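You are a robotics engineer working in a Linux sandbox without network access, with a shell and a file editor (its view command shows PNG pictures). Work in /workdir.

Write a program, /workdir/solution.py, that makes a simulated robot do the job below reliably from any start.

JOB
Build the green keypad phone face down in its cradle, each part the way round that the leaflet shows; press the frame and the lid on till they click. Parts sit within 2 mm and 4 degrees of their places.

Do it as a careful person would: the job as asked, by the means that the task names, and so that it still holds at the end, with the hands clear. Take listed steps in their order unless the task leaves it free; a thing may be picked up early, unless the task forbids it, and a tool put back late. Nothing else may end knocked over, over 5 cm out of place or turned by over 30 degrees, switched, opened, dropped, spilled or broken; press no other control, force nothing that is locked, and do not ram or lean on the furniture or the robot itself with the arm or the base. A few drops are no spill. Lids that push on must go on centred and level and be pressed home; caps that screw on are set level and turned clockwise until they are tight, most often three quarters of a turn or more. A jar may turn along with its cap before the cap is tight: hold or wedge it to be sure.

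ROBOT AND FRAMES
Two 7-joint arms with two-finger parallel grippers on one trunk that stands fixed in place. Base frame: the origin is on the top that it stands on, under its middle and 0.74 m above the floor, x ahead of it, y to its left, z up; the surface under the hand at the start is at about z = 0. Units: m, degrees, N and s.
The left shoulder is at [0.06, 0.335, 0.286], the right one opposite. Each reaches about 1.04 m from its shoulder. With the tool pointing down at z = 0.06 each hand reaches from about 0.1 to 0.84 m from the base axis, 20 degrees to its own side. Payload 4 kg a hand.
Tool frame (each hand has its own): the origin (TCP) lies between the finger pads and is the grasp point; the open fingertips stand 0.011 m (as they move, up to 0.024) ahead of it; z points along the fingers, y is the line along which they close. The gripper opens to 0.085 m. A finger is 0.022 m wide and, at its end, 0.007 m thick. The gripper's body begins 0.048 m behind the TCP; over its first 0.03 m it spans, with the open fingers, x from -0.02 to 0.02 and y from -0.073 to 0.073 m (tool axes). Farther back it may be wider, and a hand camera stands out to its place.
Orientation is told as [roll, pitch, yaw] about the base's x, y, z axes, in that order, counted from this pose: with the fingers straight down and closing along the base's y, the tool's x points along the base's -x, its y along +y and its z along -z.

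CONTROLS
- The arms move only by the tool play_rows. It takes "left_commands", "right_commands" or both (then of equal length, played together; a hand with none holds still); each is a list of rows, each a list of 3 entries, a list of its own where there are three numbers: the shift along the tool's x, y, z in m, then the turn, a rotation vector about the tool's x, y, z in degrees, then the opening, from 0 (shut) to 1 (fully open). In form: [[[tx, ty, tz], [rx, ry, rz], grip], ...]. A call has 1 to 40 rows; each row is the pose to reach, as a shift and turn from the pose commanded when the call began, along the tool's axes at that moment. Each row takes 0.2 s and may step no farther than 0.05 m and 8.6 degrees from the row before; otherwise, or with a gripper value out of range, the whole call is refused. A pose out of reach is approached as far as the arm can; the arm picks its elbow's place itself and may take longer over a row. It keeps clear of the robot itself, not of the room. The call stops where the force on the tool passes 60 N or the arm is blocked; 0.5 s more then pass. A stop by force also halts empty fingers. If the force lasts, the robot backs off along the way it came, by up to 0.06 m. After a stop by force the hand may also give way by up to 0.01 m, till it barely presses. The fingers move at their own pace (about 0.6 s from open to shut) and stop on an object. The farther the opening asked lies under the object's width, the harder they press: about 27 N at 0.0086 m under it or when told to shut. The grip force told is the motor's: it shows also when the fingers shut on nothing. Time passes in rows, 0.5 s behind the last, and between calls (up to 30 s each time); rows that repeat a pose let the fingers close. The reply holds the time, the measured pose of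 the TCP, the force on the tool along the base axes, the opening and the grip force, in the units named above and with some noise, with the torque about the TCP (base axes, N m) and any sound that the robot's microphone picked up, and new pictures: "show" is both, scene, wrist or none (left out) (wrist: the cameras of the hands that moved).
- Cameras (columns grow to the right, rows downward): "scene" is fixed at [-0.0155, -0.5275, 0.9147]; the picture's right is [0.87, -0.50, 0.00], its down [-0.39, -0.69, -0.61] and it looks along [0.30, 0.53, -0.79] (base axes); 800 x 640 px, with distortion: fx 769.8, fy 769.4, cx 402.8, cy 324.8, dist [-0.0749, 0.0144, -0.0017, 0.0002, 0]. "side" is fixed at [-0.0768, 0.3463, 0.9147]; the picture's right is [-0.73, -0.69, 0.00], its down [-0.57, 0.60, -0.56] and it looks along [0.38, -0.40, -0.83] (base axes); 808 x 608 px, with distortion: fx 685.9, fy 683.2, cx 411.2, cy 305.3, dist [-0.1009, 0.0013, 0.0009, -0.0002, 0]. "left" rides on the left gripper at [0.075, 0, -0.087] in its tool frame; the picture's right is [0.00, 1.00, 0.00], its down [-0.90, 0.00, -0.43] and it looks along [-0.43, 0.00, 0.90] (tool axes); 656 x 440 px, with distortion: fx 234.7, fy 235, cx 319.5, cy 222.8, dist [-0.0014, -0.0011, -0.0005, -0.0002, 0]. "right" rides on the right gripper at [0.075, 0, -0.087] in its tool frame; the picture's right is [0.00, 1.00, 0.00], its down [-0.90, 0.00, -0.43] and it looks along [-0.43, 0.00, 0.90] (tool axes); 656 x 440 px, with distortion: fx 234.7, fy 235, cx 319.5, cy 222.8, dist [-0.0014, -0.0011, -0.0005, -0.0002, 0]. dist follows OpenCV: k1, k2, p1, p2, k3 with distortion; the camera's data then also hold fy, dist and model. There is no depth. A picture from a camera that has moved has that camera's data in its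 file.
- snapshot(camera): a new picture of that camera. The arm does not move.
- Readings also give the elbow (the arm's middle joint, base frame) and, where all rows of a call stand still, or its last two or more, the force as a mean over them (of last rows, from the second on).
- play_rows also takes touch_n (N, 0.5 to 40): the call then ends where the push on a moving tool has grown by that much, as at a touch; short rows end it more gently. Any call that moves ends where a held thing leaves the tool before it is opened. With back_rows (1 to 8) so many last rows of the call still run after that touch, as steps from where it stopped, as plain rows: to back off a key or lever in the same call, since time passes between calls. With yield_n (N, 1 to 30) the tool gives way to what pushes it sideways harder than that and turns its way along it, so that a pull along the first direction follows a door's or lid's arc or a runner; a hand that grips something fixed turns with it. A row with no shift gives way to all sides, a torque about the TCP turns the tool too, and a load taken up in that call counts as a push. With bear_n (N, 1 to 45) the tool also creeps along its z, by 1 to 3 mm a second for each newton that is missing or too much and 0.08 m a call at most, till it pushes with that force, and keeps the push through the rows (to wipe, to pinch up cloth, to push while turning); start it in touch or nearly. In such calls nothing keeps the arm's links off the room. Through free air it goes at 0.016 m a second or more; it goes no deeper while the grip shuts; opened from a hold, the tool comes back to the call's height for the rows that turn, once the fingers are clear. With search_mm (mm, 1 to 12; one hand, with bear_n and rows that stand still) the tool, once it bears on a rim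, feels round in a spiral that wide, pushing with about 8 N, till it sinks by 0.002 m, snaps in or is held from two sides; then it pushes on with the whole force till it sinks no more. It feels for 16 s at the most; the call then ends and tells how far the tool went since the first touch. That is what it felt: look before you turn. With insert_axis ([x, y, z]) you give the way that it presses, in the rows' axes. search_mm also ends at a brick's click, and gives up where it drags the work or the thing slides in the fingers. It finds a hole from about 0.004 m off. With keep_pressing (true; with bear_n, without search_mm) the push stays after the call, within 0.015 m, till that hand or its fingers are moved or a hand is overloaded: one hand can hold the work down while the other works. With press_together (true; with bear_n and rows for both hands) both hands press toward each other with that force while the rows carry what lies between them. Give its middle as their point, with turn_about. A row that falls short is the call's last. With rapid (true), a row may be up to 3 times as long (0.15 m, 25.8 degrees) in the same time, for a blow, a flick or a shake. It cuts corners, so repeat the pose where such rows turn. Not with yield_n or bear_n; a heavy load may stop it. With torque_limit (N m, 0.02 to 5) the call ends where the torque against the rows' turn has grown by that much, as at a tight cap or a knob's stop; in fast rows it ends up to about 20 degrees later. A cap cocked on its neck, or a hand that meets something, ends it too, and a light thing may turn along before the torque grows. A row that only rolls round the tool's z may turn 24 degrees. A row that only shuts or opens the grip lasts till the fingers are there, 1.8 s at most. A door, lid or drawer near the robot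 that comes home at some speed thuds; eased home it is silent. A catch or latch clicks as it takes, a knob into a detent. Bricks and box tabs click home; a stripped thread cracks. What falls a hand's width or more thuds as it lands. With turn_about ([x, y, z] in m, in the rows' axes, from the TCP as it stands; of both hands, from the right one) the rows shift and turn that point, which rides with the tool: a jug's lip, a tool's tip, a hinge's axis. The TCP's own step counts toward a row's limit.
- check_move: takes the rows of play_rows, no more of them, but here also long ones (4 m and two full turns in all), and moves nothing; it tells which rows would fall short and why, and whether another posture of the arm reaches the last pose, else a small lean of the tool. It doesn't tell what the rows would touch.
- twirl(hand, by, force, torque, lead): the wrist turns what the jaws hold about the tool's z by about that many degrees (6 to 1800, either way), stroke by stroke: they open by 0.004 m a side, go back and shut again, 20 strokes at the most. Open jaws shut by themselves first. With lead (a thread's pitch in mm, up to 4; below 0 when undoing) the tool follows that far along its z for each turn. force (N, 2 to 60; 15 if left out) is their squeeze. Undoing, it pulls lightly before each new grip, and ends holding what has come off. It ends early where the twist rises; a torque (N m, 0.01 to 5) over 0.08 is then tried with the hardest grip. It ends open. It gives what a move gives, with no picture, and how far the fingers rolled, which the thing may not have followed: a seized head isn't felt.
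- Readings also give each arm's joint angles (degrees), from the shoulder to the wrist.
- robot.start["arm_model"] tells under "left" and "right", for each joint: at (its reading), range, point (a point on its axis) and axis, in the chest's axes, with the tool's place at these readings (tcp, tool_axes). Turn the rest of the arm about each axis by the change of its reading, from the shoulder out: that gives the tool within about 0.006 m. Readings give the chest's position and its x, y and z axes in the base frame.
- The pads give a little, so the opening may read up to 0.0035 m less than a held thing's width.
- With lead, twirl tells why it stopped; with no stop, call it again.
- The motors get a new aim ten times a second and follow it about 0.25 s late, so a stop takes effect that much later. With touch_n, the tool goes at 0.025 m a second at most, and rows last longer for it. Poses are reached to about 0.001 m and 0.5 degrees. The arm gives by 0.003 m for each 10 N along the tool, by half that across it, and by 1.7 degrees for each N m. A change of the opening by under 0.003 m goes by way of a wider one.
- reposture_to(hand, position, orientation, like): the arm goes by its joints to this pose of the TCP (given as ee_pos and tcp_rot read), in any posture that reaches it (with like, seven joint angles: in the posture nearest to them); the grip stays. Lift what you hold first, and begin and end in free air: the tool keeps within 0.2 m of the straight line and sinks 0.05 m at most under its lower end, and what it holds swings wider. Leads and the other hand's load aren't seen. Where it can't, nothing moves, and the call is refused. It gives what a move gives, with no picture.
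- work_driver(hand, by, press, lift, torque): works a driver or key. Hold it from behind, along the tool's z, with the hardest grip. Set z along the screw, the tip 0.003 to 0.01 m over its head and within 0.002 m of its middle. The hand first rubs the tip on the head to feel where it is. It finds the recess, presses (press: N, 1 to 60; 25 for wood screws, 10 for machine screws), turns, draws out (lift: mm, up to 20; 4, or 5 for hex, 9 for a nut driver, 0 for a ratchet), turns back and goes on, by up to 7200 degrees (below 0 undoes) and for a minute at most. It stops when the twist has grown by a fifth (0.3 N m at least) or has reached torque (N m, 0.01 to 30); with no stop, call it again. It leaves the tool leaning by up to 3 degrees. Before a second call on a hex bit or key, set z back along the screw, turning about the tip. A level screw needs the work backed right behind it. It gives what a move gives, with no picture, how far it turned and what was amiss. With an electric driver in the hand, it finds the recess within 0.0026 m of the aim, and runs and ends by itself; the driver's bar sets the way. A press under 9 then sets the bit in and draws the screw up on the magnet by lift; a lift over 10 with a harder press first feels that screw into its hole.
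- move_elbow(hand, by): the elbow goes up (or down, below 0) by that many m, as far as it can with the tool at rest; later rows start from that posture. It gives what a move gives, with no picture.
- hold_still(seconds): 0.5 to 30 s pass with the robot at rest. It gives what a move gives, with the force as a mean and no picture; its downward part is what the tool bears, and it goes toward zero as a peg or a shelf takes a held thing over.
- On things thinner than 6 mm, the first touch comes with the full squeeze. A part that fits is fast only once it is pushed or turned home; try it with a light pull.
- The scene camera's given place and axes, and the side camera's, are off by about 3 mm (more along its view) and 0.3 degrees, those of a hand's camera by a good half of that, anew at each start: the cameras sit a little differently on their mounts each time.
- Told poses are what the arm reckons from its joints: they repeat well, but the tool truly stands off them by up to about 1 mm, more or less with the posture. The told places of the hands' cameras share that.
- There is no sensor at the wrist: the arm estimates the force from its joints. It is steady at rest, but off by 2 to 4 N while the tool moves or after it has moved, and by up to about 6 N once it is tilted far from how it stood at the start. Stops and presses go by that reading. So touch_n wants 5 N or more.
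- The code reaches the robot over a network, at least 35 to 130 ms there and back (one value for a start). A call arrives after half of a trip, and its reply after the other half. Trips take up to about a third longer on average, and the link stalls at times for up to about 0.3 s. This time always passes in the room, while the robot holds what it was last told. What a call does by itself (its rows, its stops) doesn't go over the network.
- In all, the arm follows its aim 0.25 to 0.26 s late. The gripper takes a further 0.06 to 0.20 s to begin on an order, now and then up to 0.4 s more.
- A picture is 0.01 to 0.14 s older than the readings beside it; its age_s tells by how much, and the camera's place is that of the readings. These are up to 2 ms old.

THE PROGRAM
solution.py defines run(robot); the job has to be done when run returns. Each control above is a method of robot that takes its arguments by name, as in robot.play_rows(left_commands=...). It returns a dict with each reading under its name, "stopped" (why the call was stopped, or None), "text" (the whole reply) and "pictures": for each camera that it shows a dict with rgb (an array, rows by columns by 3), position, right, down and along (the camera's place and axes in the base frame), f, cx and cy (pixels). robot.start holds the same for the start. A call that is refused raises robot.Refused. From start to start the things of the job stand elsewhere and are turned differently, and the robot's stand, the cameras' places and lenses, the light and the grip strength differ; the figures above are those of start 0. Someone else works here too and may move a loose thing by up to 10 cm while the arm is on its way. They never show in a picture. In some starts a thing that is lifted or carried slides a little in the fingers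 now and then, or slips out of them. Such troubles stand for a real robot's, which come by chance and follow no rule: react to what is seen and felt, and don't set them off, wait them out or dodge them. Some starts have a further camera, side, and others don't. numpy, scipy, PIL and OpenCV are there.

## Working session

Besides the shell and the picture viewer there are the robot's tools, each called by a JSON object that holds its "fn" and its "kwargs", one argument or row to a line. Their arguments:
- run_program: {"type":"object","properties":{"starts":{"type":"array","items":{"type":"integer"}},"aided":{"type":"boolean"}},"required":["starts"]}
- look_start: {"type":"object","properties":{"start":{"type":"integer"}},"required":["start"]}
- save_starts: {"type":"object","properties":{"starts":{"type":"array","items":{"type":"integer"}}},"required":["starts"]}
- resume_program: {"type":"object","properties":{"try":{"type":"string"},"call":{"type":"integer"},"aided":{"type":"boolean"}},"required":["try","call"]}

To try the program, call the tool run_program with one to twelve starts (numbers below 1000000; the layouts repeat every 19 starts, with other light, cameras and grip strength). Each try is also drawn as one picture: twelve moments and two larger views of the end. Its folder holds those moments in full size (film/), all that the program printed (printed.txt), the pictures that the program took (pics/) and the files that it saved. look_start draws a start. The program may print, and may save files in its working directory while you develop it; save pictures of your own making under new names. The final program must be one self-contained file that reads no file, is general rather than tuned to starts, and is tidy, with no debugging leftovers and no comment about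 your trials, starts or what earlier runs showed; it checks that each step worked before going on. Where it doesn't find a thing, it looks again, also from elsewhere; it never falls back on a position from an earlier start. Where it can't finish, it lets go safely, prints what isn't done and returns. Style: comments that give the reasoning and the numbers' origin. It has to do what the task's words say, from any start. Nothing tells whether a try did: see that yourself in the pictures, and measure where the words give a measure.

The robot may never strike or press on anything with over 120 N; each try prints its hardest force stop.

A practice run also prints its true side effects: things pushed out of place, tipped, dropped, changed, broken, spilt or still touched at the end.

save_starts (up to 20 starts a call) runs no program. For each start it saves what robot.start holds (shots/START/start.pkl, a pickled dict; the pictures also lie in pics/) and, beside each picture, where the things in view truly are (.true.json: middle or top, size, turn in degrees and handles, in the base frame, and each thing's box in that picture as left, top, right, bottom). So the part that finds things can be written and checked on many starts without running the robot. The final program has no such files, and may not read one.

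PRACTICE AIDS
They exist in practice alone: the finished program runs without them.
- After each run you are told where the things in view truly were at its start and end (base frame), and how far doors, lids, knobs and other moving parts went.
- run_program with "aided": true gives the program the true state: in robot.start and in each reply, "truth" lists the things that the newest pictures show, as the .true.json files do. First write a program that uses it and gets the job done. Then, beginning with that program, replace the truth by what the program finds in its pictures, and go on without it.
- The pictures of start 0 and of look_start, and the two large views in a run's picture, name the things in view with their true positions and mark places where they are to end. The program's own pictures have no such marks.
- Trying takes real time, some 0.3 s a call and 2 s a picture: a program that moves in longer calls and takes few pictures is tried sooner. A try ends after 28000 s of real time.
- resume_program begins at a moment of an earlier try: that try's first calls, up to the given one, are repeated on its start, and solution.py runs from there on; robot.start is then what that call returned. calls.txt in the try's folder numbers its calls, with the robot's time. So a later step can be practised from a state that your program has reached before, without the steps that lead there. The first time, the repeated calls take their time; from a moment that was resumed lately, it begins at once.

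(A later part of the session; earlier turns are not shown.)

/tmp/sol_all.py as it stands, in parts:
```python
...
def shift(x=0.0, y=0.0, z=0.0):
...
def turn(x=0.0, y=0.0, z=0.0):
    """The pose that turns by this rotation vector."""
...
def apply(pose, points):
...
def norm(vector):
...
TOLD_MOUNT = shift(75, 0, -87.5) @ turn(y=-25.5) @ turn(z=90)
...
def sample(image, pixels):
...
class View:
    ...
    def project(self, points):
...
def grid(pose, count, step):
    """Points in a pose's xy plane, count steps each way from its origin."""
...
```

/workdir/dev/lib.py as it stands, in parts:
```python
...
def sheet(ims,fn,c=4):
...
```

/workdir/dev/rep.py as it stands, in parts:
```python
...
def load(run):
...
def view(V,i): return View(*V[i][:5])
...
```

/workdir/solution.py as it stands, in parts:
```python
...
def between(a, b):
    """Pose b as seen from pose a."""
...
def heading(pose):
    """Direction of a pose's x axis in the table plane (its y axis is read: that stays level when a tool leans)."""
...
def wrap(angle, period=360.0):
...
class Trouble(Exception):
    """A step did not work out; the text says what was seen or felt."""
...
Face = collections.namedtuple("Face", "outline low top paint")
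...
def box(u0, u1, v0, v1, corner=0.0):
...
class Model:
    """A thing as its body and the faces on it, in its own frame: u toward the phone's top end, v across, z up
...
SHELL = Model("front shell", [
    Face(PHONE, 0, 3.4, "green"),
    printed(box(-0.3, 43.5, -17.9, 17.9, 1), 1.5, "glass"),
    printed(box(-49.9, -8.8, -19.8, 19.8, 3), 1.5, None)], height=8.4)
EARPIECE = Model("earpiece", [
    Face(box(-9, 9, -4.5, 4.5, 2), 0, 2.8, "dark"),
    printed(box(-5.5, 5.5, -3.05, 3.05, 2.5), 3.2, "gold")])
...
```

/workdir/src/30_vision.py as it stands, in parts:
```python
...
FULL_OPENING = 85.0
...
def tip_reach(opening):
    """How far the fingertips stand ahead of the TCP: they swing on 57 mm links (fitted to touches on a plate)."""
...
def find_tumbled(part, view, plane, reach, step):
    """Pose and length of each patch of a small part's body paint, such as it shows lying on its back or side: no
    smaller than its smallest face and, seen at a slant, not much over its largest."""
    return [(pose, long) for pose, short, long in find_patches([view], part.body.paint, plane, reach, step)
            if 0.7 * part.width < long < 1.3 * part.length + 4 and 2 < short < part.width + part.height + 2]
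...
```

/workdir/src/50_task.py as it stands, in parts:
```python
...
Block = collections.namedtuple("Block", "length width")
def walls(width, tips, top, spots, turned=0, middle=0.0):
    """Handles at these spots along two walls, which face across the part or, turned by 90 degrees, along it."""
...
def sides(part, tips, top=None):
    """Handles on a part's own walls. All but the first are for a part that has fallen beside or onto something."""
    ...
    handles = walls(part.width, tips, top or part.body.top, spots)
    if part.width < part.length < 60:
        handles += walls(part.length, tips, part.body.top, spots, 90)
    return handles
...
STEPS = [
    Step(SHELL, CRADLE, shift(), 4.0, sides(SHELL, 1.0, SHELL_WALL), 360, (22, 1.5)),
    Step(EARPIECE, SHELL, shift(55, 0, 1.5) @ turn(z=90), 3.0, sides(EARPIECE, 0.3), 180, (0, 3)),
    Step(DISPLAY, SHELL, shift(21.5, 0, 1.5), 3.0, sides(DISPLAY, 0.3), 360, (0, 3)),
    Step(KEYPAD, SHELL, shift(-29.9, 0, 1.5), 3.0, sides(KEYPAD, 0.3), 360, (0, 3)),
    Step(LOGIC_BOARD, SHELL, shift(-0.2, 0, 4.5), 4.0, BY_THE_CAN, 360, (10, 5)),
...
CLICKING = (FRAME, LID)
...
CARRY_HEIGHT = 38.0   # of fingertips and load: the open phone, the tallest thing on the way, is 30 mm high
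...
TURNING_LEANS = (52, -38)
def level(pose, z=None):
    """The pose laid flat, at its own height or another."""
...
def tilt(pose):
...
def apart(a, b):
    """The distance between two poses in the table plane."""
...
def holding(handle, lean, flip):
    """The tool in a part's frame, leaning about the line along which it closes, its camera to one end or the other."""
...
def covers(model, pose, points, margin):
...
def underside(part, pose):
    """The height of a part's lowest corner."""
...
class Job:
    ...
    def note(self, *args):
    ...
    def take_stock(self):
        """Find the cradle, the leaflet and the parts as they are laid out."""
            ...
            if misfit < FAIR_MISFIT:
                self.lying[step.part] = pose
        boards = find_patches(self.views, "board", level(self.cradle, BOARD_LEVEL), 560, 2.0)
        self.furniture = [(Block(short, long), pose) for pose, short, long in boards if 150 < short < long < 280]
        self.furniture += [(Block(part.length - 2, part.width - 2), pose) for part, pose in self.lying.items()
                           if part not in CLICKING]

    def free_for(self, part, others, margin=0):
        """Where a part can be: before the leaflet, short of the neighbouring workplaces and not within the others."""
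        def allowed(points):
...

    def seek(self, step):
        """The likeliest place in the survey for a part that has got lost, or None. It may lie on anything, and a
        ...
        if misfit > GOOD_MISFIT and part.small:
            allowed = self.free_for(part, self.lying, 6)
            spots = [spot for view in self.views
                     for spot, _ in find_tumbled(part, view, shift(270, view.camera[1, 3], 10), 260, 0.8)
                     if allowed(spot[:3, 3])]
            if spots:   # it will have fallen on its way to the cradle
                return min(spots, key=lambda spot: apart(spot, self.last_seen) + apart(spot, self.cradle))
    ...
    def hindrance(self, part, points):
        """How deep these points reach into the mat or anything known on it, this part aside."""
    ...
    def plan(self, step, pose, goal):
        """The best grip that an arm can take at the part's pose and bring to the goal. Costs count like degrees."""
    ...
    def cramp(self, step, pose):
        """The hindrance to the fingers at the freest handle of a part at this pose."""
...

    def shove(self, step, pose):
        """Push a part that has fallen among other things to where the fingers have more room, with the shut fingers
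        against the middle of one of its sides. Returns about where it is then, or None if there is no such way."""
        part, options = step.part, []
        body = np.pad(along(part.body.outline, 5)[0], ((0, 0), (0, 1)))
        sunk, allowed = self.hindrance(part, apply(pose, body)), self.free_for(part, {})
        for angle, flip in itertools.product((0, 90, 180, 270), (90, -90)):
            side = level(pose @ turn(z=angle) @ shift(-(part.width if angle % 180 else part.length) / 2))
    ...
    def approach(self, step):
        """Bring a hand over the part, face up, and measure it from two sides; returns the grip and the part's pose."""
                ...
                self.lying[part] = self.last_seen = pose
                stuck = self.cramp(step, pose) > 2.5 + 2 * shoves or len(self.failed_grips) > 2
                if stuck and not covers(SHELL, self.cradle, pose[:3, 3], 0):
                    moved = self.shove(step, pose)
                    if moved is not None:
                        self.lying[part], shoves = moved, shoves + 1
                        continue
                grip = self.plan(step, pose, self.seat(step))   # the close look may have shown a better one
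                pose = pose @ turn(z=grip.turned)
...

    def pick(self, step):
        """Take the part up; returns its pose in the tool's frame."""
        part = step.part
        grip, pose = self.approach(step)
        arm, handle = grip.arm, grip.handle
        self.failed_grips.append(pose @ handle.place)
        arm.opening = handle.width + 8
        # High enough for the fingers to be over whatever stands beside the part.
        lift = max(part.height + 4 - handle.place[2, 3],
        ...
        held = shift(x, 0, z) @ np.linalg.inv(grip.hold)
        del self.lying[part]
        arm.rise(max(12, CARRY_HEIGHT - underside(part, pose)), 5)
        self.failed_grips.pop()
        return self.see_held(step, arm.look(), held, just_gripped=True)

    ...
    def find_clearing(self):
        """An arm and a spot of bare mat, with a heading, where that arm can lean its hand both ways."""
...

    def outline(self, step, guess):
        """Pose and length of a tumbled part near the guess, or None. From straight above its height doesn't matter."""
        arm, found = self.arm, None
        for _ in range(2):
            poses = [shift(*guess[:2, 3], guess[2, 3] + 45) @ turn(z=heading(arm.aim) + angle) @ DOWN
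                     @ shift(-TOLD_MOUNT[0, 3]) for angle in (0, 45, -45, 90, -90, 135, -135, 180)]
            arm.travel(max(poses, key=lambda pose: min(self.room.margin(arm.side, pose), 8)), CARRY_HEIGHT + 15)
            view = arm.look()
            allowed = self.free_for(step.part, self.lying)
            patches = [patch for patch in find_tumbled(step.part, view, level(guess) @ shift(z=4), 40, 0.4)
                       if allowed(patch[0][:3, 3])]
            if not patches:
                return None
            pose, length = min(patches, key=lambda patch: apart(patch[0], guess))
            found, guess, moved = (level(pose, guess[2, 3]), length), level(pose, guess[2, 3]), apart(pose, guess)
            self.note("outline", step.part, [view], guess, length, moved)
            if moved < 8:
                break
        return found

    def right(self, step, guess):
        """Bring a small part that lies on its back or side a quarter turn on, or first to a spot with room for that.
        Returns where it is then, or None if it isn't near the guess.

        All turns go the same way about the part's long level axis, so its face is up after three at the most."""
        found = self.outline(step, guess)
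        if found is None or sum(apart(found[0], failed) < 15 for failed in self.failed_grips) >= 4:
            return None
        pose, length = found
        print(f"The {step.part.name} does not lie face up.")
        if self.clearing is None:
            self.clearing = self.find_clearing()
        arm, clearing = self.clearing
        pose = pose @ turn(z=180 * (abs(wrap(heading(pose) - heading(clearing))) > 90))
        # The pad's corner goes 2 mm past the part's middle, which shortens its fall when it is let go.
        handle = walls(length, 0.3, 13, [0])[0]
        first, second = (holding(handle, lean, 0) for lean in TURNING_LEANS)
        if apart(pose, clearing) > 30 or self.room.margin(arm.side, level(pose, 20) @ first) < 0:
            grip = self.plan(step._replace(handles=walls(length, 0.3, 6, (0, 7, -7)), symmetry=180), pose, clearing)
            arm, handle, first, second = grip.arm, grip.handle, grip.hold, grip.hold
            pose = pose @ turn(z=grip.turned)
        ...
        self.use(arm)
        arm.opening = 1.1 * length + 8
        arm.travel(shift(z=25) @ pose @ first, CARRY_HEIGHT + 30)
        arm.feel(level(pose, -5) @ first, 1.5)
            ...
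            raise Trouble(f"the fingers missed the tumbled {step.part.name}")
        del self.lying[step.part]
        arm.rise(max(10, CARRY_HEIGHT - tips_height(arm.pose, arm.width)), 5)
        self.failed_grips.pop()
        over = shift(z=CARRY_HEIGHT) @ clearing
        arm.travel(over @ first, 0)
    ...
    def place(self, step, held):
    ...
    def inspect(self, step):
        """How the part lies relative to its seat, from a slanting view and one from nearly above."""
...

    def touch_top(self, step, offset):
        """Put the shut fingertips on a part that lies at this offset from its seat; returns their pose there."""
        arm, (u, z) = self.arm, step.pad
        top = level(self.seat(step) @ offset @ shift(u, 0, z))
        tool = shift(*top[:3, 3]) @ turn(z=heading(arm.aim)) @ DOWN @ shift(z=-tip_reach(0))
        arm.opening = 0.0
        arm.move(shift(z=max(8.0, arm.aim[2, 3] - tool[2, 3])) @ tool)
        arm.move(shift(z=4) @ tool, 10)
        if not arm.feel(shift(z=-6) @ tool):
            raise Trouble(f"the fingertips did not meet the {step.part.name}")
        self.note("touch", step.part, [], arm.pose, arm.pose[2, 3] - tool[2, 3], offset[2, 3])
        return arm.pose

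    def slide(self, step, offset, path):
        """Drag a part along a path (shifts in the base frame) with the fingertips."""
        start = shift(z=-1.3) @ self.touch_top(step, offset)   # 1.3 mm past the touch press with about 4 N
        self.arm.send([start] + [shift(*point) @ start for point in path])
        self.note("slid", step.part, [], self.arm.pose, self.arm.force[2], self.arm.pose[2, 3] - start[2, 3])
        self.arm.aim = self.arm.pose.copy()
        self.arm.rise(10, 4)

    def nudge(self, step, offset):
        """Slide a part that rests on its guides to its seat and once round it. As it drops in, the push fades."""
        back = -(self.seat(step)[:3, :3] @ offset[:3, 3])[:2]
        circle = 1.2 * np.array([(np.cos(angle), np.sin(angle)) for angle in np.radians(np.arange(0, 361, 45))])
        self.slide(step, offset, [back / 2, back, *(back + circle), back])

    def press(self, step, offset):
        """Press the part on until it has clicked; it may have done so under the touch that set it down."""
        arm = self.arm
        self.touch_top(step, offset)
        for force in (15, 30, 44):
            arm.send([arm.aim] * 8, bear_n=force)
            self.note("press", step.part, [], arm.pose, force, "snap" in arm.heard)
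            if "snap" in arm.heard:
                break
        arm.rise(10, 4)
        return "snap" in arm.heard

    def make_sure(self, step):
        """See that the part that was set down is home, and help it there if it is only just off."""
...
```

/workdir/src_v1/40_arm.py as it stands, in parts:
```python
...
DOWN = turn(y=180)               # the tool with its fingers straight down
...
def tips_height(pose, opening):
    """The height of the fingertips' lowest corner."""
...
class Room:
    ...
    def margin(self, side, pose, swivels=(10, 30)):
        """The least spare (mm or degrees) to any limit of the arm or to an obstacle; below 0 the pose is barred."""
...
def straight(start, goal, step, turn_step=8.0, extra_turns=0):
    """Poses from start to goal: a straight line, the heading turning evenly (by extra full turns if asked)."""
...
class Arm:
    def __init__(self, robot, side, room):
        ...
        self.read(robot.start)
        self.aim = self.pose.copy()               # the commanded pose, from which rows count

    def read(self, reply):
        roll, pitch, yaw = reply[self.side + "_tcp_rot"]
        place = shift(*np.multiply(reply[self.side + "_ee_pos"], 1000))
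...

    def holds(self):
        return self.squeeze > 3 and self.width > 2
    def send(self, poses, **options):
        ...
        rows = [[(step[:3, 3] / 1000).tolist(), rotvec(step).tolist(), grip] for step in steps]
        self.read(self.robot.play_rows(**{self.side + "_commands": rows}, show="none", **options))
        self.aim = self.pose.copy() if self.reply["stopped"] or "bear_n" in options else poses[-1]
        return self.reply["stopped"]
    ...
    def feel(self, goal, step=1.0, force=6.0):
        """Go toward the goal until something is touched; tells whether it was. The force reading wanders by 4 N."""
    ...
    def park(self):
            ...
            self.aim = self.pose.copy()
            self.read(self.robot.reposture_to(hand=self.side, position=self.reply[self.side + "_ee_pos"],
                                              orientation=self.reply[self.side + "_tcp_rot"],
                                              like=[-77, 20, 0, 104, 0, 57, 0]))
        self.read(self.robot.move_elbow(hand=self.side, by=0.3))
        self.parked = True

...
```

{"fn": "run_program", "kwargs": {
  "starts": [3],
  "aided": true
}}

```text
start 3: the program ran to its end; ended at 2110 s after 1584 calls; force stops 0; side effects: none; picture: runs/020_start3/film.png
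truly, at the start (base frame, m): front shell middle [0.331, 0.298, 0.019], turned -80.0 degrees; rubber keypad middle [0.208, 0.276, 0.017], turned -80.0 degrees; small display middle [0.224, 0.184, 0.017], turned -80.0 degrees; earpiece middle [0.225, -0.113, 0.017], turned -94.0 degrees; logic board middle [0.347, 0.205, 0.017], turned -80.0 degrees; round loudspeaker middle [0.27, -0.116, 0.018], turned -94.0 degrees; square camera middle [0.266, -0.172, 0.018], turned -94.0 degrees; vibration motor middle [0.222, -0.169, 0.018], turned -94.0 degrees; slim battery middle [0.249, -0.053, 0.018], turned -94.0 degrees; middle frame middle [0.407, -0.06, 0.014], turned -64.0 degrees; battery lid middle [0.355, -0.217, 0.012], turned 56.0 degrees; front parts board middle [0.295, 0.244, 0.008], turned -80.0 degrees; keypad phone leaflet middle [0.617, 0.096, 0.133], turned -87.0 degrees; rear parts board middle [0.325, -0.116, 0.008], turned -94.0 degrees; red scrap tray middle [0.31, 0.545, 0.011], turned -90.0 degrees
truly, at the end (base frame, m): front shell middle [0.35, 0.08, 0.016], turned -90.0 degrees; rubber keypad middle [0.32, 0.08, 0.015], turned -90.0 degrees; small display middle [0.372, 0.08, 0.015], turned -90.0 degrees; earpiece middle [0.405, 0.08, 0.015], turned -89.0 degrees; logic board middle [0.351, 0.08, 0.019], turned -90.0 degrees; round loudspeaker middle [0.376, 0.088, 0.026], turned -135.0 degrees; square camera middle [0.4, 0.079, 0.027], turned 90.0 degrees; vibration motor middle [0.246, -0.113, 0.011], turned -95.0 degrees; slim battery middle [0.329, 0.079, 0.027], turned -90.0 degrees; middle frame middle [0.35, 0.08, 0.022], turned -90.0 degrees; battery lid middle [0.35, 0.08, 0.028], turned -89.0 degrees; front parts board middle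 [0.295, 0.244, 0.008], turned -80.0 degrees; black rubber pad middle [0.14, -0.615, 0.018], turned -90.0 degrees; pink phone body middle [0.24, -0.615, 0.019], turned -90.0 degrees; rear parts board middle [0.325, -0.116, 0.008], turned -94.0 degrees; phone parts board middle [0.24, -0.615, 0.008], turned -90.0 degrees
Trying again: dropped front shell.
The front shell leaves no room for the fingers.
Trying again: the fingers closed to 51.7 mm on the front shell.
Trying again: the right hand did not get to its pose (stopped in row 2 (right hand): the held thing left the tool; the commanded pose is now the measured one).
Trying again: dropped earpiece.
Trying again: dropped display.
Trying again: dropped keypad.
Trying again: dropped logic board.
Trying again: dropped middle frame.
Trying again: the fingers met something on the way down to the middle frame.
Trying again: dropped vibration motor.
The vibration motor does not lie face up.
Trying again: the fingers missed the tumbled vibration motor.
The vibration motor does not lie face up.
Trying again: the fingers missed the tumbled vibration motor.
The vibration motor does not lie face up.
Trying again: the fingers missed the tumbled vibration motor.
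The vibration motor does not lie face up.
Trying again: the fingers missed the tumbled vibration motor.
Trying again: the vibration motor is not to be found.
The vibration motor does not lie face up.
Trying again: the fingers missed the tumbled vibration motor.
Trying again: the vibration motor is not to be found.
GAVE UP the vibration motor could not be put in
Trying again: dropped square camera.
The square camera does not lie face up.
Trying again: the fingers missed the tumbled square camera.
The square camera does not lie face up.
Trying again: the fingers missed the tumbled square camera.
The square camera does not lie face up.
Trying again: the fingers missed the tumbled square camera.
The square camera does not lie face up.
Trying again: the fingers missed the tumbled square camera.
The square camera does not lie face up.
The square camera does not lie face up.
The square camera leaves no room for the fingers.
Trying again: dropped loudspeaker.
The loudspeaker does not lie face up.
The loudspeaker does not lie face up.
Trying again: dropped battery.
Trying again: dropped lid.
calls 1584 t 2110.4
```

```bash
cd /workdir; python dev/rep.py 020_start3 drop outline grabbed turned shoved | cut -c1-120 | tail -42
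```

```text
594 l drop     motor 0.00 0.00 [14.2 1.4 44.5 -0.9 37.7 2.8] z 8-14 t180
643 r outline  motor 16.93 11.59 [-0.1 -0.2 0.0 0.0 0.0 -88.8] z 8-14 t180
645 r outline  motor 16.80 0.28 [0.3 0.0 0.0 0.0 0.0 -88.8] z 8-14 t180
677 l grabbed  motor 0.00 33.40 [-0.3 -0.0 0.0 0.0 0.0 -88.8] z 8-14 t180
685 l outline  motor 16.80 1.41 [-0.7 1.0 0.0 0.0 0.0 -88.8] z 8-14 t180
696 l grabbed  motor 0.00 33.10 [0.7 -1.0 0.0 0.0 0.0 -88.8] z 8-14 t180
704 l outline  motor 16.80 0.45 [-0.5 0.6 0.0 0.0 0.0 -88.8] z 8-14 t180
715 l grabbed  motor 0.00 32.80 [0.5 -0.6 0.0 0.0 0.0 -88.8] z 8-14 t180
723 l outline  motor 16.80 0.20 [-0.7 0.6 0.0 0.0 0.0 -88.8] z 8-14 t180
734 l grabbed  motor 0.00 32.50 [0.7 -0.6 0.0 0.0 0.0 -88.8] z 8-14 t180
742 l outline  motor 16.40 0.57 [-0.3 1.0 0.0 0.0 0.0 -88.8] z 8-14 t180
902 r outline  motor 15.33 11.01 [157.8 207.2 -8.0 0.0 0.0 -36.6] z 8-14 t180
904 r outline  motor 15.20 1.02 [-158.7 -206.7 -8.0 0.0 0.0 -36.6] z 8-14 t180
914 r grabbed  motor 0.00 32.50 [-158.7 -206.7 -8.0 0.0 0.0 -36.6] z 8-14 t180
956 l outline  motor 18.15 11.22 [1.0 -1.0 -8.0 0.0 0.0 -88.8] z 8-14 t180
958 l outline  motor 17.60 0.85 [-0.4 0.4 -8.0 0.0 0.0 -88.8] z 8-14 t180
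1078 l drop    camera 0.00 0.00 [13.4 0.1 38.7 -0.1 24.8 0.1] z 8-14 t180
1112 r outline camera 9.24 4.94 [19.2 118.0 14.0 0.0 0.0 0.2] z 8-14 t180
1121 r grabbed camera 0.00 33.70 [-19.2 -118.0 14.0 0.0 0.0 0.2] z 8-14 t180
1130 r outline camera 9.28 0.21 [19.2 118.2 14.0 0.0 0.0 8.3] z 8-14 t180
1138 r grabbed camera 0.00 31.60 [19.2 118.2 14.0 0.0 0.0 8.3] z 8-14 t180
1146 r outline camera 8.80 0.20 [-19.2 -118.4 14.0 0.0 0.0 8.3] z 8-14 t180
1154 r grabbed camera 0.00 33.10 [19.2 118.4 14.0 0.0 0.0 8.3] z 8-14 t180
1162 r outline camera 9.20 0.00 [-19.2 -118.4 14.0 0.0 0.0 8.3] z 8-14 t180
1171 r grabbed camera 0.00 33.30 [-19.2 -118.4 14.0 0.0 0.0 8.3] z 8-14 t180
1180 r outline camera 11.60 2.04 [19.8 116.4 14.0 0.0 0.0 8.3] z 8-14 t180
1207 l outline camera 11.60 2.41 [0.5 -1.0 2.0 0.0 0.0 2.0] z 8-14 t180
1214 l grabbed camera 10.90 25.30 [0.4 0.0 2.0 0.0 0.0 -0.0] z 8-14 t180
1223 l turned  camera 0.00 0.00 [0.2 -0.3 -1.0 0.0 0.0 0.0] z 1-7 t179
1229 l outline camera 12.40 0.45 [-0.0 -0.7 -1.0 0.0 0.0 -0.0] z 1-7 t179
1237 l grabbed camera 10.90 20.10 [1.0 0.3 0.0 0.0 0.0 -0.0] z 0-6 t180
1245 l turned  camera 1.00 0.00 [1.2 -0.3 0.0 0.0 0.0 1.0] z 0-6 t0
1253 l shoved  camera 20.00 0.00 [-0.8 1.5 1.3 0.0 -0.0 0.4] z 0-6 t0
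1302 l drop    peaker 0.00 0.00 [-14.8 30.5 53.6 0.0 23.7 -0.1] z -4-24 t89
1336 r outline peaker 16.80 2.47 [-0.3 -0.6 14.0 0.0 0.0 -0.0] z -4-24 t90
1342 r grabbed peaker 19.70 20.50 [0.3 0.6 14.0 0.0 0.0 -0.0] z -4-24 t90
1350 r turned  peaker 0.00 0.00 [1.2 1.7 4.0 0.0 0.0 -0.0] z -4-24 t90
1356 r outline peaker 18.00 1.44 [0.4 0.5 4.0 0.0 0.0 -0.0] z -4-24 t90
1370 l grabbed peaker 19.70 11.50 [0.4 -0.5 4.0 0.0 0.0 -0.0] z -4-24 t90
1378 l turned  peaker 1.00 0.00 [-2.8 0.7 0.0 0.0 0.0 0.0] z 0-6 t0
1427 l drop    attery 0.00 0.00 [0.9 2.0 15.9 -0.4 -0.3 -1.1] z 23-30 t0
1507 r drop    lid 0.00 0.00 [-0.6 0.6 30.7 -0.2 -0.2 -0.3] z 8-17 t0
```

```bash
cd /workdir && python dev/rep.py 020_start3 shell | cut -c1-110 | sed -n '6,32p' | grep -v -e base -e cradle; python dev/rep.py 020_start3 seated | cut -c1-140
```

```text
33 l closed   shell 54.10 14.20 [-0.0 0.2 0.8 1.1 0.5 0.1] z 15-24 t1
35 l held     shell 0.00 0.93 [0.2 0.2 0.5 -0.6 -0.5 -0.1] z 38-47 t1 in tool [0.1 -0.1 21.5]
38 l drop     shell 0.00 0.00 [0.8 -2.0 38.2 -0.4 -0.3 -4.0] z 0-25 t18
38 l trouble  shell 0.00 0.00 [0.9 -2.6 59.7 -178.6 5.9 1.0] z 0-25 t18
63 r survey   shell 0.04 0.00 [0.6 0.5 8.0 0.0 0.0 1.0] z 0-25 t18
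67 r measure  shell 0.14 0.81 [-0.5 1.6 9.0 16.7 0.2 0.2] z 0-25 t18
71 r measure  shell 0.20 0.64 [-1.6 2.0 7.4 17.5 1.5 0.6] z 0-25 t18
74 r shoved   shell 40.00 0.00 [-0.4 8.0 7.4 17.4 1.8 2.6] z 0-20 t11
79 r measure  shell 0.14 0.75 [0.2 0.9 5.8 8.2 1.3 0.2] z 0-20 t11
82 r last     shell 0.00 0.78 [0.3 0.8 5.9 8.3 1.1 0.4] z 0-20 t11
84 r ground   shell -0.52 0.00 [0.3 0.8 5.9 8.3 1.1 0.4] z 0-20 t11
88 r closed   shell 51.70 0.20 [-0.8 -0.1 5.9 8.3 1.1 0.4] z 0-20 t11
88 r trouble  shell 0.00 0.00 [48.1 -1.0 31.8 -171.7 0.1 0.7] z 0-20 t11
96 r measure  shell 0.13 0.72 [-0.2 0.6 6.0 10.3 1.4 0.8] z 0-20 t11
99 r last     shell 0.00 0.85 [-0.5 0.6 6.0 10.3 1.3 0.8] z 0-20 t11
101 r ground   shell -5.15 0.00 [-0.5 0.6 6.0 10.3 1.3 0.8] z 0-20 t11
106 r closed   shell 53.70 9.50 [-0.6 -0.4 6.0 10.4 1.2 -0.2] z 0-21 t12
108 r held     shell 0.00 0.90 [-0.3 0.9 6.4 10.6 0.7 0.5] z 37-58 t12 in tool [-47.8 -0.4 17.1]
110 r held     shell 0.00 0.93 [0.5 -0.1 1.1 0.6 -0.4 0.2] z 25-35 t1 in tool [-47.3 -0.4 16.9]
113 r trouble  shell 0.00 0.00 [49.4 8.4 27.5 170.4 0.2 -0.6] z 12-21 t0
138 l survey   shell 0.01 0.00 [0.0 -1.2 3.0 0.0 0.0 0.0] z 12-21 t0
142 l measure  shell 0.02 0.83 [0.4 -0.0 -0.1 0.4 -0.5 -0.0] z 12-21 t0
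145 l last     shell 0.00 0.85 [0.1 0.2 -0.2 0.4 -0.6 -0.3] z 12-21 t0
147 l ground   shell -0.07 0.00 [0.1 0.2 -0.2 0.4 -0.6 -0.3] z 12-21 t0
152 l closed   shell 54.10 14.80 [0.1 0.2 -0.2 0.4 -0.6 -0.3] z 12-21 t0
154 l held     shell 0.00 0.94 [0.3 0.0 -0.2 0.4 -0.4 -0.2] z 39-47 t0 in tool [0.2 -0.1 20.9]
156 l held     shell 0.00 0.94 [0.2 0.6 0.1 0.6 0.0 0.3] z 26-35 t1 in tool [0.1 -0.1 21.0]
== 020_start3
167 l seated   shell 0.00 0.84 [0.8 0.1 0.2 0.5 -0.4 -0.2] z 12-21 t0 seat [0.4 -0.3 -0.0 0.4 -0.3 -0.1]
244 r seated  rpiece 0.00 0.71 [0.2 1.4 -0.5 0.2 0.0 1.7] z 14-17 t0 seat [0.6 0.3 0.1 0.0 0.0 2.8]
318 l seated  isplay 0.00 1.00 [0.0 0.2 -0.4 0.1 -1.3 -0.4] z 14-17 t0 seat [-0.1 0.2 -0.1 0.1 -1.2 -0.2]
400 l seated  keypad 0.00 1.00 [0.5 -0.0 -0.4 0.1 0.3 -0.0] z 14-17 t0 seat [-0.3 -0.0 -0.1 -0.1 0.4 0.1]
475 r seated   board 0.00 0.93 [-0.6 -0.1 -1.0 -0.2 0.3 0.3] z 17-22 t0 seat [0.2 -0.2 -0.3 -0.2 0.4 -0.1]
562 l seated   frame 0.00 0.75 [0.5 0.6 -1.2 0.2 0.1 0.1] z 17-28 t0 seat [0.2 -0.3 -0.9 0.1 0.3 -0.0]
573 l seated   frame 0.00 0.86 [0.7 -0.1 -1.3 0.1 0.1 0.2] z 17-28 t0 seat [0.0 -0.8 -1.0 0.0 0.2 0.0]
1282 l seated  camera 0.00 0.89 [0.8 0.5 1.7 0.0 0.2 1.2] z 23-30 t0 seat [-0.7 -0.3 0.8 -0.0 0.2 0.8]
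1408 l seated  peaker 0.00 0.88 [0.4 0.4 0.6 -0.1 -0.1 0.2] z 23-31 t5 seat [-0.1 -0.2 -0.1 0.1 -0.1 0.0]
1485 r seated  attery 0.00 0.94 [-0.6 0.4 0.4 -0.1 -1.2 0.3] z 23-30 t0 seat [0.1 -0.2 0.4 -0.2 -1.0 -0.3]
1572 l seated  lid 0.00 0.98 [0.8 0.3 -0.4 0.3 0.2 -0.5] z 23-32 t0 seat [-0.6 -0.1 -1.1 0.3 0.3 0.2]
1583 l seated  lid 0.00 0.99 [0.7 -0.1 -0.4 0.3 0.3 -0.5] z 23-32 t0 seat [-0.5 -0.3 -1.1 0.3 0.4 0.1]
```

```bash
cd /workdir && rm -f out/a.png; cat > dev/q6.py <<'EOF'
from q2 import *
L,V=load('020_start3'); print([e for e in L if e['kind']=='note'][-1]['truth']['round loudspeaker'])
ids=[i for i in range(len(V)) if not np.allclose(V[i][3],TOLD_MOUNT) and abs(V[i][1][2,3]-125)<3][-7:]
vs=[view(V,i) for i in ids]; T0=V[8][5]; ims=[]
for n in ('front parts board','rear parts board'):
    t=T0[n]; P=shift(*np.array(t['centre'][:2])*1000,15)@turn(z=t['yaw']+90); pts=grid(P,250,0.5)
    v=min(vs,key=lambda v:norm(v.camera[:2,3]-P[:2,3])); im=np.clip(sample(v.image,v.project(pts)),0,255).astype(np.uint8)
    for k,m in MODELS.items():
        q=apply(np.linalg.inv(P)@shift(*np.array(T0[k]['centre'][:2])*1000,15)@turn(z=T0[k]['yaw']+(0 if k=='earpiece' else 90)),np.pad(m.body.outline,((0,0),(0,1))))[:,1::-1]*2+250
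        cv2.polylines(im,[np.round(q).astype(np.int32)],True,(255,0,0),1)
    ims.append(im)
sheet(ims,'out/a.png',2)
EOF
python dev/q6.py
```

```text
{'name': 'round loudspeaker', 'centre': [0.376, 0.088, 0.026], 'size': [0.02, 0.02, 0.006], 'yaw': -135.0, 'tilt': 0, 'foot_top_z': [0.023, 0.029], 'call': 1583}
```

View /workdir/out/a.png

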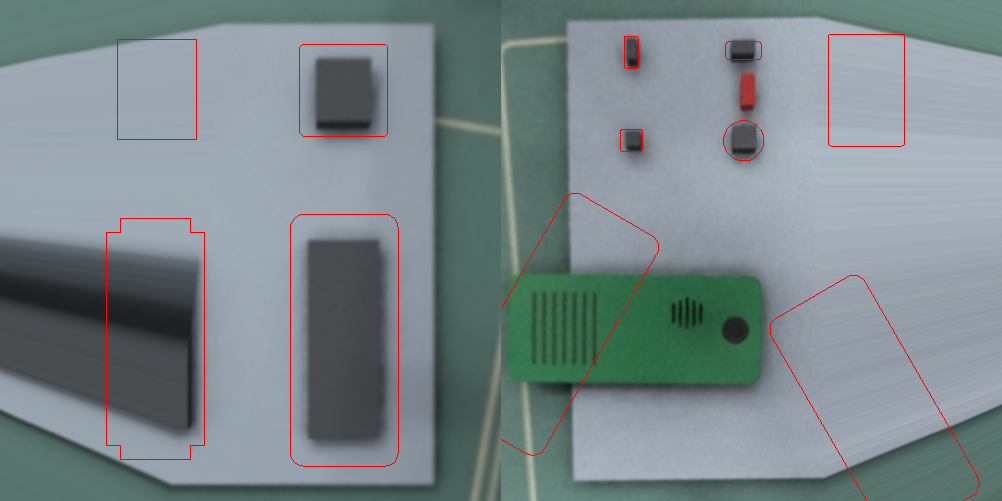

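```bash
cd /workdir && python - <<'EOF'
def rep(a,b):
    global s
    assert s.count(a)==1,(s.count(a),a)
    s=s.replace(a,b)
p='src/30_vision.py'; s=open(p).read()
rep('''    """Pose and length of each patch''','''    """Pose and sides of each patch''')
rep("return [(pose, long) for pose, short, long in","return [(pose, short, long) for pose, short, long in")
open(p,'w').write(s)

p='src/40_arm.py'; s=open(p).read()
rep('''        self.read(self.robot.play_rows(**{self.side + "_commands": rows}, show="none", **options))
''','''        self.call(self.robot.play_rows, **{self.side + "_commands": rows}, show="none", **options)
''')
rep('''    def holds(self):''','''    def call(self, control, **arguments):
        try:
            self.read(control(**arguments))
        except self.robot.Refused as refusal:
            raise Trouble(f"the robot refused a move ({refusal})") from None

    def holds(self):''')
rep('''            self.read(self.robot.reposture_to(hand=self.side, position=self.reply[self.side + "_ee_pos"],
                                              orientation=self.reply[self.side + "_tcp_rot"],
                                              like=[-77, 20, 0, 104, 0, 57, 0]))
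        self.read(self.robot.move_elbow(hand=self.side, by=0.3))
''','''            self.call(self.robot.reposture_to, hand=self.side, position=self.reply[self.side + "_ee_pos"],
                      orientation=self.reply[self.side + "_tcp_rot"], like=[-77, 20, 0, 104, 0, 57, 0])
        self.call(self.robot.move_elbow, hand=self.side, by=0.3)
''')
rep('''            self.aim = self.pose.copy()
            raise Trouble(f"the {self.side} hand did not''','''            self.aim = self.pose.copy()
            if "left the tool" in str(stopped):
                raise Trouble("the part has slipped out of the fingers")
            raise Trouble(f"the {self.side} hand did not''')
open(p,'w').write(s)

p='src/50_task.py'; s=open(p).read()
rep("    if part.width < part.length < 60:\n","    if part.length < 60:\n")
rep('''        self.furniture += [(Block(part.length - 2, part.width - 2), pose) for part, pose in self.lying.items()
                           if part not in CLICKING]
''','''        # A stand is two thirds as large as its part, and ends 13 mm short of a long one's ends.
        self.furniture += [(Block(max(part.length * 2 / 3, part.length - 26), part.width * 2 / 3), pose)
                           for part, pose in self.lying.items() if part not in CLICKING]
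''')
rep('''            allowed = self.free_for(part, self.lying, 6)
            spots = [spot for view in self.views
                     for spot, _ in find_tumbled(part, view, shift(270, view.camera[1, 3], 10), 260, 0.8)
                     if allowed(spot[:3, 3])]
''','''            spots = [spot for view in self.views
                     for spot, _, _ in find_tumbled(part, view, shift(270, view.camera[1, 3], 10), 260, 0.8)
                     if self.unexplained(step, spot, 6)]
''')
rep('''    def seek(self, step):''','''    def unexplained(self, step, spot, margin):
        """Whether a patch is neither on another loose part nor the cradle's red mark or the frame's gold contacts."""
        marks = [apply(self.cradle @ self.built[thing], (*face.outline.mean(axis=0), face.top))
                 for thing in (CRADLE, FRAME) if thing in self.built for face in thing.faces[1:]]
        return (self.free_for(step.part, self.lying, margin)(spot[:3, 3])
                and all(norm(mark[:2] - spot[:2, 3]) > 5 + margin for mark in marks))

    def seek(self, step):''')
rep("stuck = self.cramp(step, pose) > 2.5 + 2 * shoves or len(self.failed_grips) > 2",
    "stuck = self.cramp(step, pose) > 2.5 + 2 * shoves or self.failures_at(part, pose) > 2")
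rep('''    def shove(self, step, pose):''','''    def failures_at(self, part, pose):
        return sum(covers(part, pose, failed[:3, 3], 8) for failed in self.failed_grips)

    def shove(self, step, pose):''')
rep('''    def pick(self, step):
        """Take the part up; returns its pose in the tool's frame."""
        part = step.part
        grip, pose = self.approach(step)
        arm, handle = grip.arm, grip.handle
''','''    def pick(self, step, grip, pose):
        """Take the part up; returns its pose in the tool's frame."""
        part, arm, handle = step.part, grip.arm, grip.handle
''')
rep('''        del self.lying[part]
        arm.rise(max(12, CARRY_HEIGHT - underside(part, pose)), 5)
''','''        arm.rise(max(12, CARRY_HEIGHT - underside(part, pose)), 5)
        del self.lying[part]
''')
a=s.index("    def outline(self"); b=s.index("        self.lying[step.part] = pose\n        self.failed_grips.append")
s=s[:a]+'''    def outline(self, step, guess):
        """A tumbled part near the guess as a plain block with its pose, or None. It is looked at from straight above,
        where its place does not depend on its height."""
        part, arm = step.part, self.arm
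        for _ in range(2):
            poses = [shift(*guess[:2, 3], guess[2, 3] + 45) @ turn(z=heading(arm.aim) + angle) @ DOWN
                     @ shift(-TOLD_MOUNT[0, 3]) for angle in (0, 45, -45, 90, -90, 135, -135, 180)]
            arm.travel(max(poses, key=lambda pose: min(self.room.margin(arm.side, pose), 8)), CARRY_HEIGHT + 15)
            view = arm.look()
            # The earpiece's empty stand is as dark as its back, but only 12 mm long.
            patches = [(pose, short, long) for pose, short, long
                       in find_tumbled(part, view, level(guess) @ shift(z=part.height), 40, 0.4)
                       if self.unexplained(step, pose, 0) and (part is not EARPIECE or long > 15.5)]
            if not patches:
                return None
            pose, short, long = min(patches, key=lambda patch: apart(patch[0], guess))
            pose = level(pose, self.hindrance(part, level(pose, 0)[None, :3, 3]))
            moved, guess = norm((pose - guess)[:3, 3]), pose
            self.note("outline", part, [view], pose, long, short)
            if moved < 5:
                break
        return Model(part.name, [Face(box(-short / 2, short / 2, -long / 2, long / 2), 0, part.body.top, "black")]), pose

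    def right(self, step, guess):
        """Bring a small part that lies on its back or side a quarter turn on, or first to a spot with room for that.
        Returns where it is then, or None if it isn't near the guess.

        All turns go the same way about the part's long level axis, so its face is up after three at the most."""
        found = self.outline(step, guess)
        if found is None or self.failures_at(*found) > 3:
            return None
        block, pose = found
        print(f"The {step.part.name} does not lie face up.")
        if self.clearing is None:
            self.clearing = self.find_clearing()
        arm, clearing = self.clearing
        pose = pose @ turn(z=180 * (abs(wrap(heading(pose) - heading(clearing))) > 90))
        # The pad's corner goes 2 mm past the part's middle, which shortens its fall when it is let go.
        handle = walls(block.width, 0.3, 13, [0])[0]
        first, second = (holding(handle, lean, 0) for lean in TURNING_LEANS)
        if apart(pose, clearing) > 20 or self.room.margin(arm.side, level(pose, 20) @ first) < 0:
            tumbled = step._replace(part=block, handles=sides(block, 0.3), symmetry=180)
            moved = self.shove(tumbled, pose) if self.cramp(tumbled, pose) > 2.5 else None
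            if moved is not None:
                return moved
            grip = self.plan(tumbled, pose, clearing)
            arm, handle, first, second = grip.arm, grip.handle, grip.hold, grip.hold
            pose = pose @ turn(z=grip.turned)
'''+s[b:]
rep("        arm.opening = 1.1 * length + 8\n","        arm.opening = handle.width + 8\n")
rep('''        del self.lying[step.part]
        arm.rise(max(10, CARRY_HEIGHT - tips_height(arm.pose, arm.width)), 5)
''','''        arm.rise(max(10, CARRY_HEIGHT - tips_height(arm.pose, arm.width)), 5)
        del self.lying[step.part]
''')
rep('''        part, options = step.part, []
        body =''','''        part, options = step.part, []
        if covers(SHELL, self.cradle, pose[:3, 3], 0):   # there a push would upset the phone
            return None
        body =''')
rep("                if stuck and not covers(SHELL, self.cradle, pose[:3, 3], 0):\n                    moved = self.shove(step, pose)\n                    if moved is not None:\n                        self.lying[part], shoves = moved, shoves + 1\n                        continue\n",
"                moved = self.shove(step, pose) if stuck else None\n                if moved is not None:\n                    self.lying[part], shoves = moved, shoves + 1\n                    continue\n")
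a=s.index("    def touch_top(self")
s=s[:a]+'''    def touch_top(self, step, offset):
        """Put the shut fingertips on a part that lies at this offset from its seat; returns how far its top stands
        over where it belongs."""
        arm, (u, z) = self.arm, step.pad
        seat = self.seat(step)
        top, home = apply(seat @ offset, (u, 0, z)), apply(seat, (u, 0, z))
        poses = [shift(*top) @ turn(z=heading(arm.aim) + angle) @ DOWN @ shift(z=-tip_reach(0))
                 for angle in (0, 90, -90, 180)]
        tool = max(poses, key=lambda pose: min(self.room.margin(arm.side, pose), 3))
        arm.opening = 0.0
        arm.travel(shift(z=max(10.0, arm.aim[2, 3] - tool[2, 3])) @ tool, 0)
        arm.move(shift(z=5) @ tool, 10)
        if not arm.feel(shift(z=-7) @ tool):
            raise Trouble(f"the fingertips did not meet the {step.part.name}")
        height = tips_height(arm.pose, 0) - home[2]
        self.note("touch", step.part, [], arm.pose, height, offset[2, 3])
        return height

    def nudge(self, step, offset):
        """With the fingertips on a part that rests on its guides, slide it to its seat and once round that. As it
        drops in, the push fades."""
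        arm, seat = self.arm, level(self.seat(step))
        start = shift(z=-1.3) @ arm.pose   # 1.3 mm past the touch press with about 4 N
        home = seat @ np.linalg.inv(level(offset, 0)) @ between(seat, start)
        circle = [shift(1.2 * np.cos(angle), 1.2 * np.sin(angle)) @ home for angle in np.radians(range(0, 361, 45))]
        arm.send([start] + straight(start, home, 1.5, 2.0) + circle + [home])
        self.note("slid", step.part, [], arm.pose, arm.force[2], arm.pose[2, 3] - start[2, 3])
        arm.aim = arm.pose.copy()

    def clicked(self):
        return any("snap" in arm.heard for arm in self.arms.values())

    def press(self, step):
        """With the fingertips on the part, press till it has clicked; the touch that set it down may have done it."""
        for force in (15, 30, 44):
            self.arm.send([self.arm.aim] * 8, bear_n=force)
            self.note("press", step.part, [], self.arm.pose, force, self.clicked())
            if self.clicked():
                return

    def make_sure(self, step):
        """See and feel that the part that was set down is home, and help it there if it is only just off.

        Off its seat a part rides 2 mm or more up on a guide. The limits below lie between that and the errors of
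        picture and touch, which are up to 0.8 mm, 1 degree of lean and 3 degrees of yaw for the small parts."""
        part, home = step.part, False
        for tries_left in (3, 2, 1, 0):
            offset = self.inspect(step)
            off, yaw = norm(offset[:2, 3]), abs(heading(offset))
            flat = part.small or offset[2, 3] < 1 and tilt(offset) < 1.5
            if home and (self.clicked() or off < 1.5 and yaw < 3.5 and flat or off < 2 and not tries_left):
                self.built[part] = self.built[step.base] @ step.seat @ level(offset, 0)
                self.lying.pop(part, None)
                return
            if not self.clicked() and (off > 5 or yaw > 10 or not tries_left):
                break
            height = self.touch_top(step, offset)
            if part in CLICKING:
                if not self.clicked() and (off > 1.5 or yaw > 1.5 or tries_left < 3):
                    self.nudge(step, offset)
                else:
                    self.press(step)
                if not self.clicked() and tries_left < 3:
                    self.press(step)
                home = self.clicked()
            else:
                home = height < 0.8
                if not (home and off < 1.5 and yaw < 3.5 and flat):
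                    self.nudge(step, offset)
            self.arm.rise(10, 4)
        self.lying[part] = self.seat(step) @ offset
        raise Trouble(f"the {part.name} did not go home")

    def let_go(self):
        """Set down what the hand may hold, right where it is, and lift the hand clear."""
        arm = self.arm
        try:
            arm.aim = arm.pose.copy()
            if arm.holds():
                arm.feel(shift(z=-tips_height(arm.pose, arm.width) - 3) @ arm.aim, 4.5)
                arm.rise(1.0)
            arm.set_opening(min(arm.width + 6, FULL_OPENING))
            arm.rise(max(0.0, CARRY_HEIGHT - tips_height(arm.pose, arm.width)))
        except Trouble as trouble:
            print(f"While letting go, {trouble}.")

    def install(self, step):
        self.last_seen, self.mistaken, self.failed_grips = self.lying.get(step.part, self.cradle), [], []
        for arm in self.arms.values():
            arm.heard = ""
        checked = False   # whether the part has been looked over in the phone since it was last held
        for _ in range(8):
            try:
                if not (step.part in CLICKING and self.clicked()):   # else a lift would take the phone along
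                    grip, pose = self.approach(step)
                    seat = self.seat(step)
                    if checked or apart(pose, seat) > 3 or abs(wrap(heading(pose) - heading(seat))) > 8:
                        checked = False
                        self.place(step, self.pick(step, grip, pose))
                checked = True
                return self.make_sure(step)
            except Trouble as trouble:
                print(f"Trying again: {trouble}.")
                self.note("trouble", step.part, [], self.arm.pose, 0, 0)
                self.let_go()
        raise Trouble(f"the {step.part.name} could not be put in")

    def assemble(self):
        self.take_stock()
        for step in STEPS:
            self.install(step)
        self.arm.rise(80, 30)


def run(robot):
    job = Job(robot)
    try:
        job.assemble()
        print("The phone is built; the frame and the lid have clicked.")
    except Trouble as trouble:
        job.let_go()
        print(f"Not done: {trouble}. Not in place:", ", ".join(step.part.name for step in STEPS
                                                               if step.part not in job.built))
'''
open(p,'w').write(s)
EOF
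python dev/q4.py | tail -3 | cut -c1-200; ./mk.sh; cat dev/x_drop.py >> solution.py
```

```text
   ['l0/8', 'l0/8', 'r0/8', 'r0/8', 'l0/7', 'l0/8', 'l0/8', 'l0/8', 'l0/8', 'l0/8', 'l0/8']
014_start5 9.5s [([194.0, 241.0], [271.0, 193.0], 105), ([193.0, 242.0], [323.0, -184.0], 87)] [([0.271, 0.194], -75.0), ([0.323, -0.186], -93.0)]
   ['l0/8', 'l0/8', 'l0/8', 'r0/8', 'l0/7', 'l0/8', 'l0/8', 'l0/8', 'l0/8', 'l0/8', 'l8/8']
1542 solution.py
```

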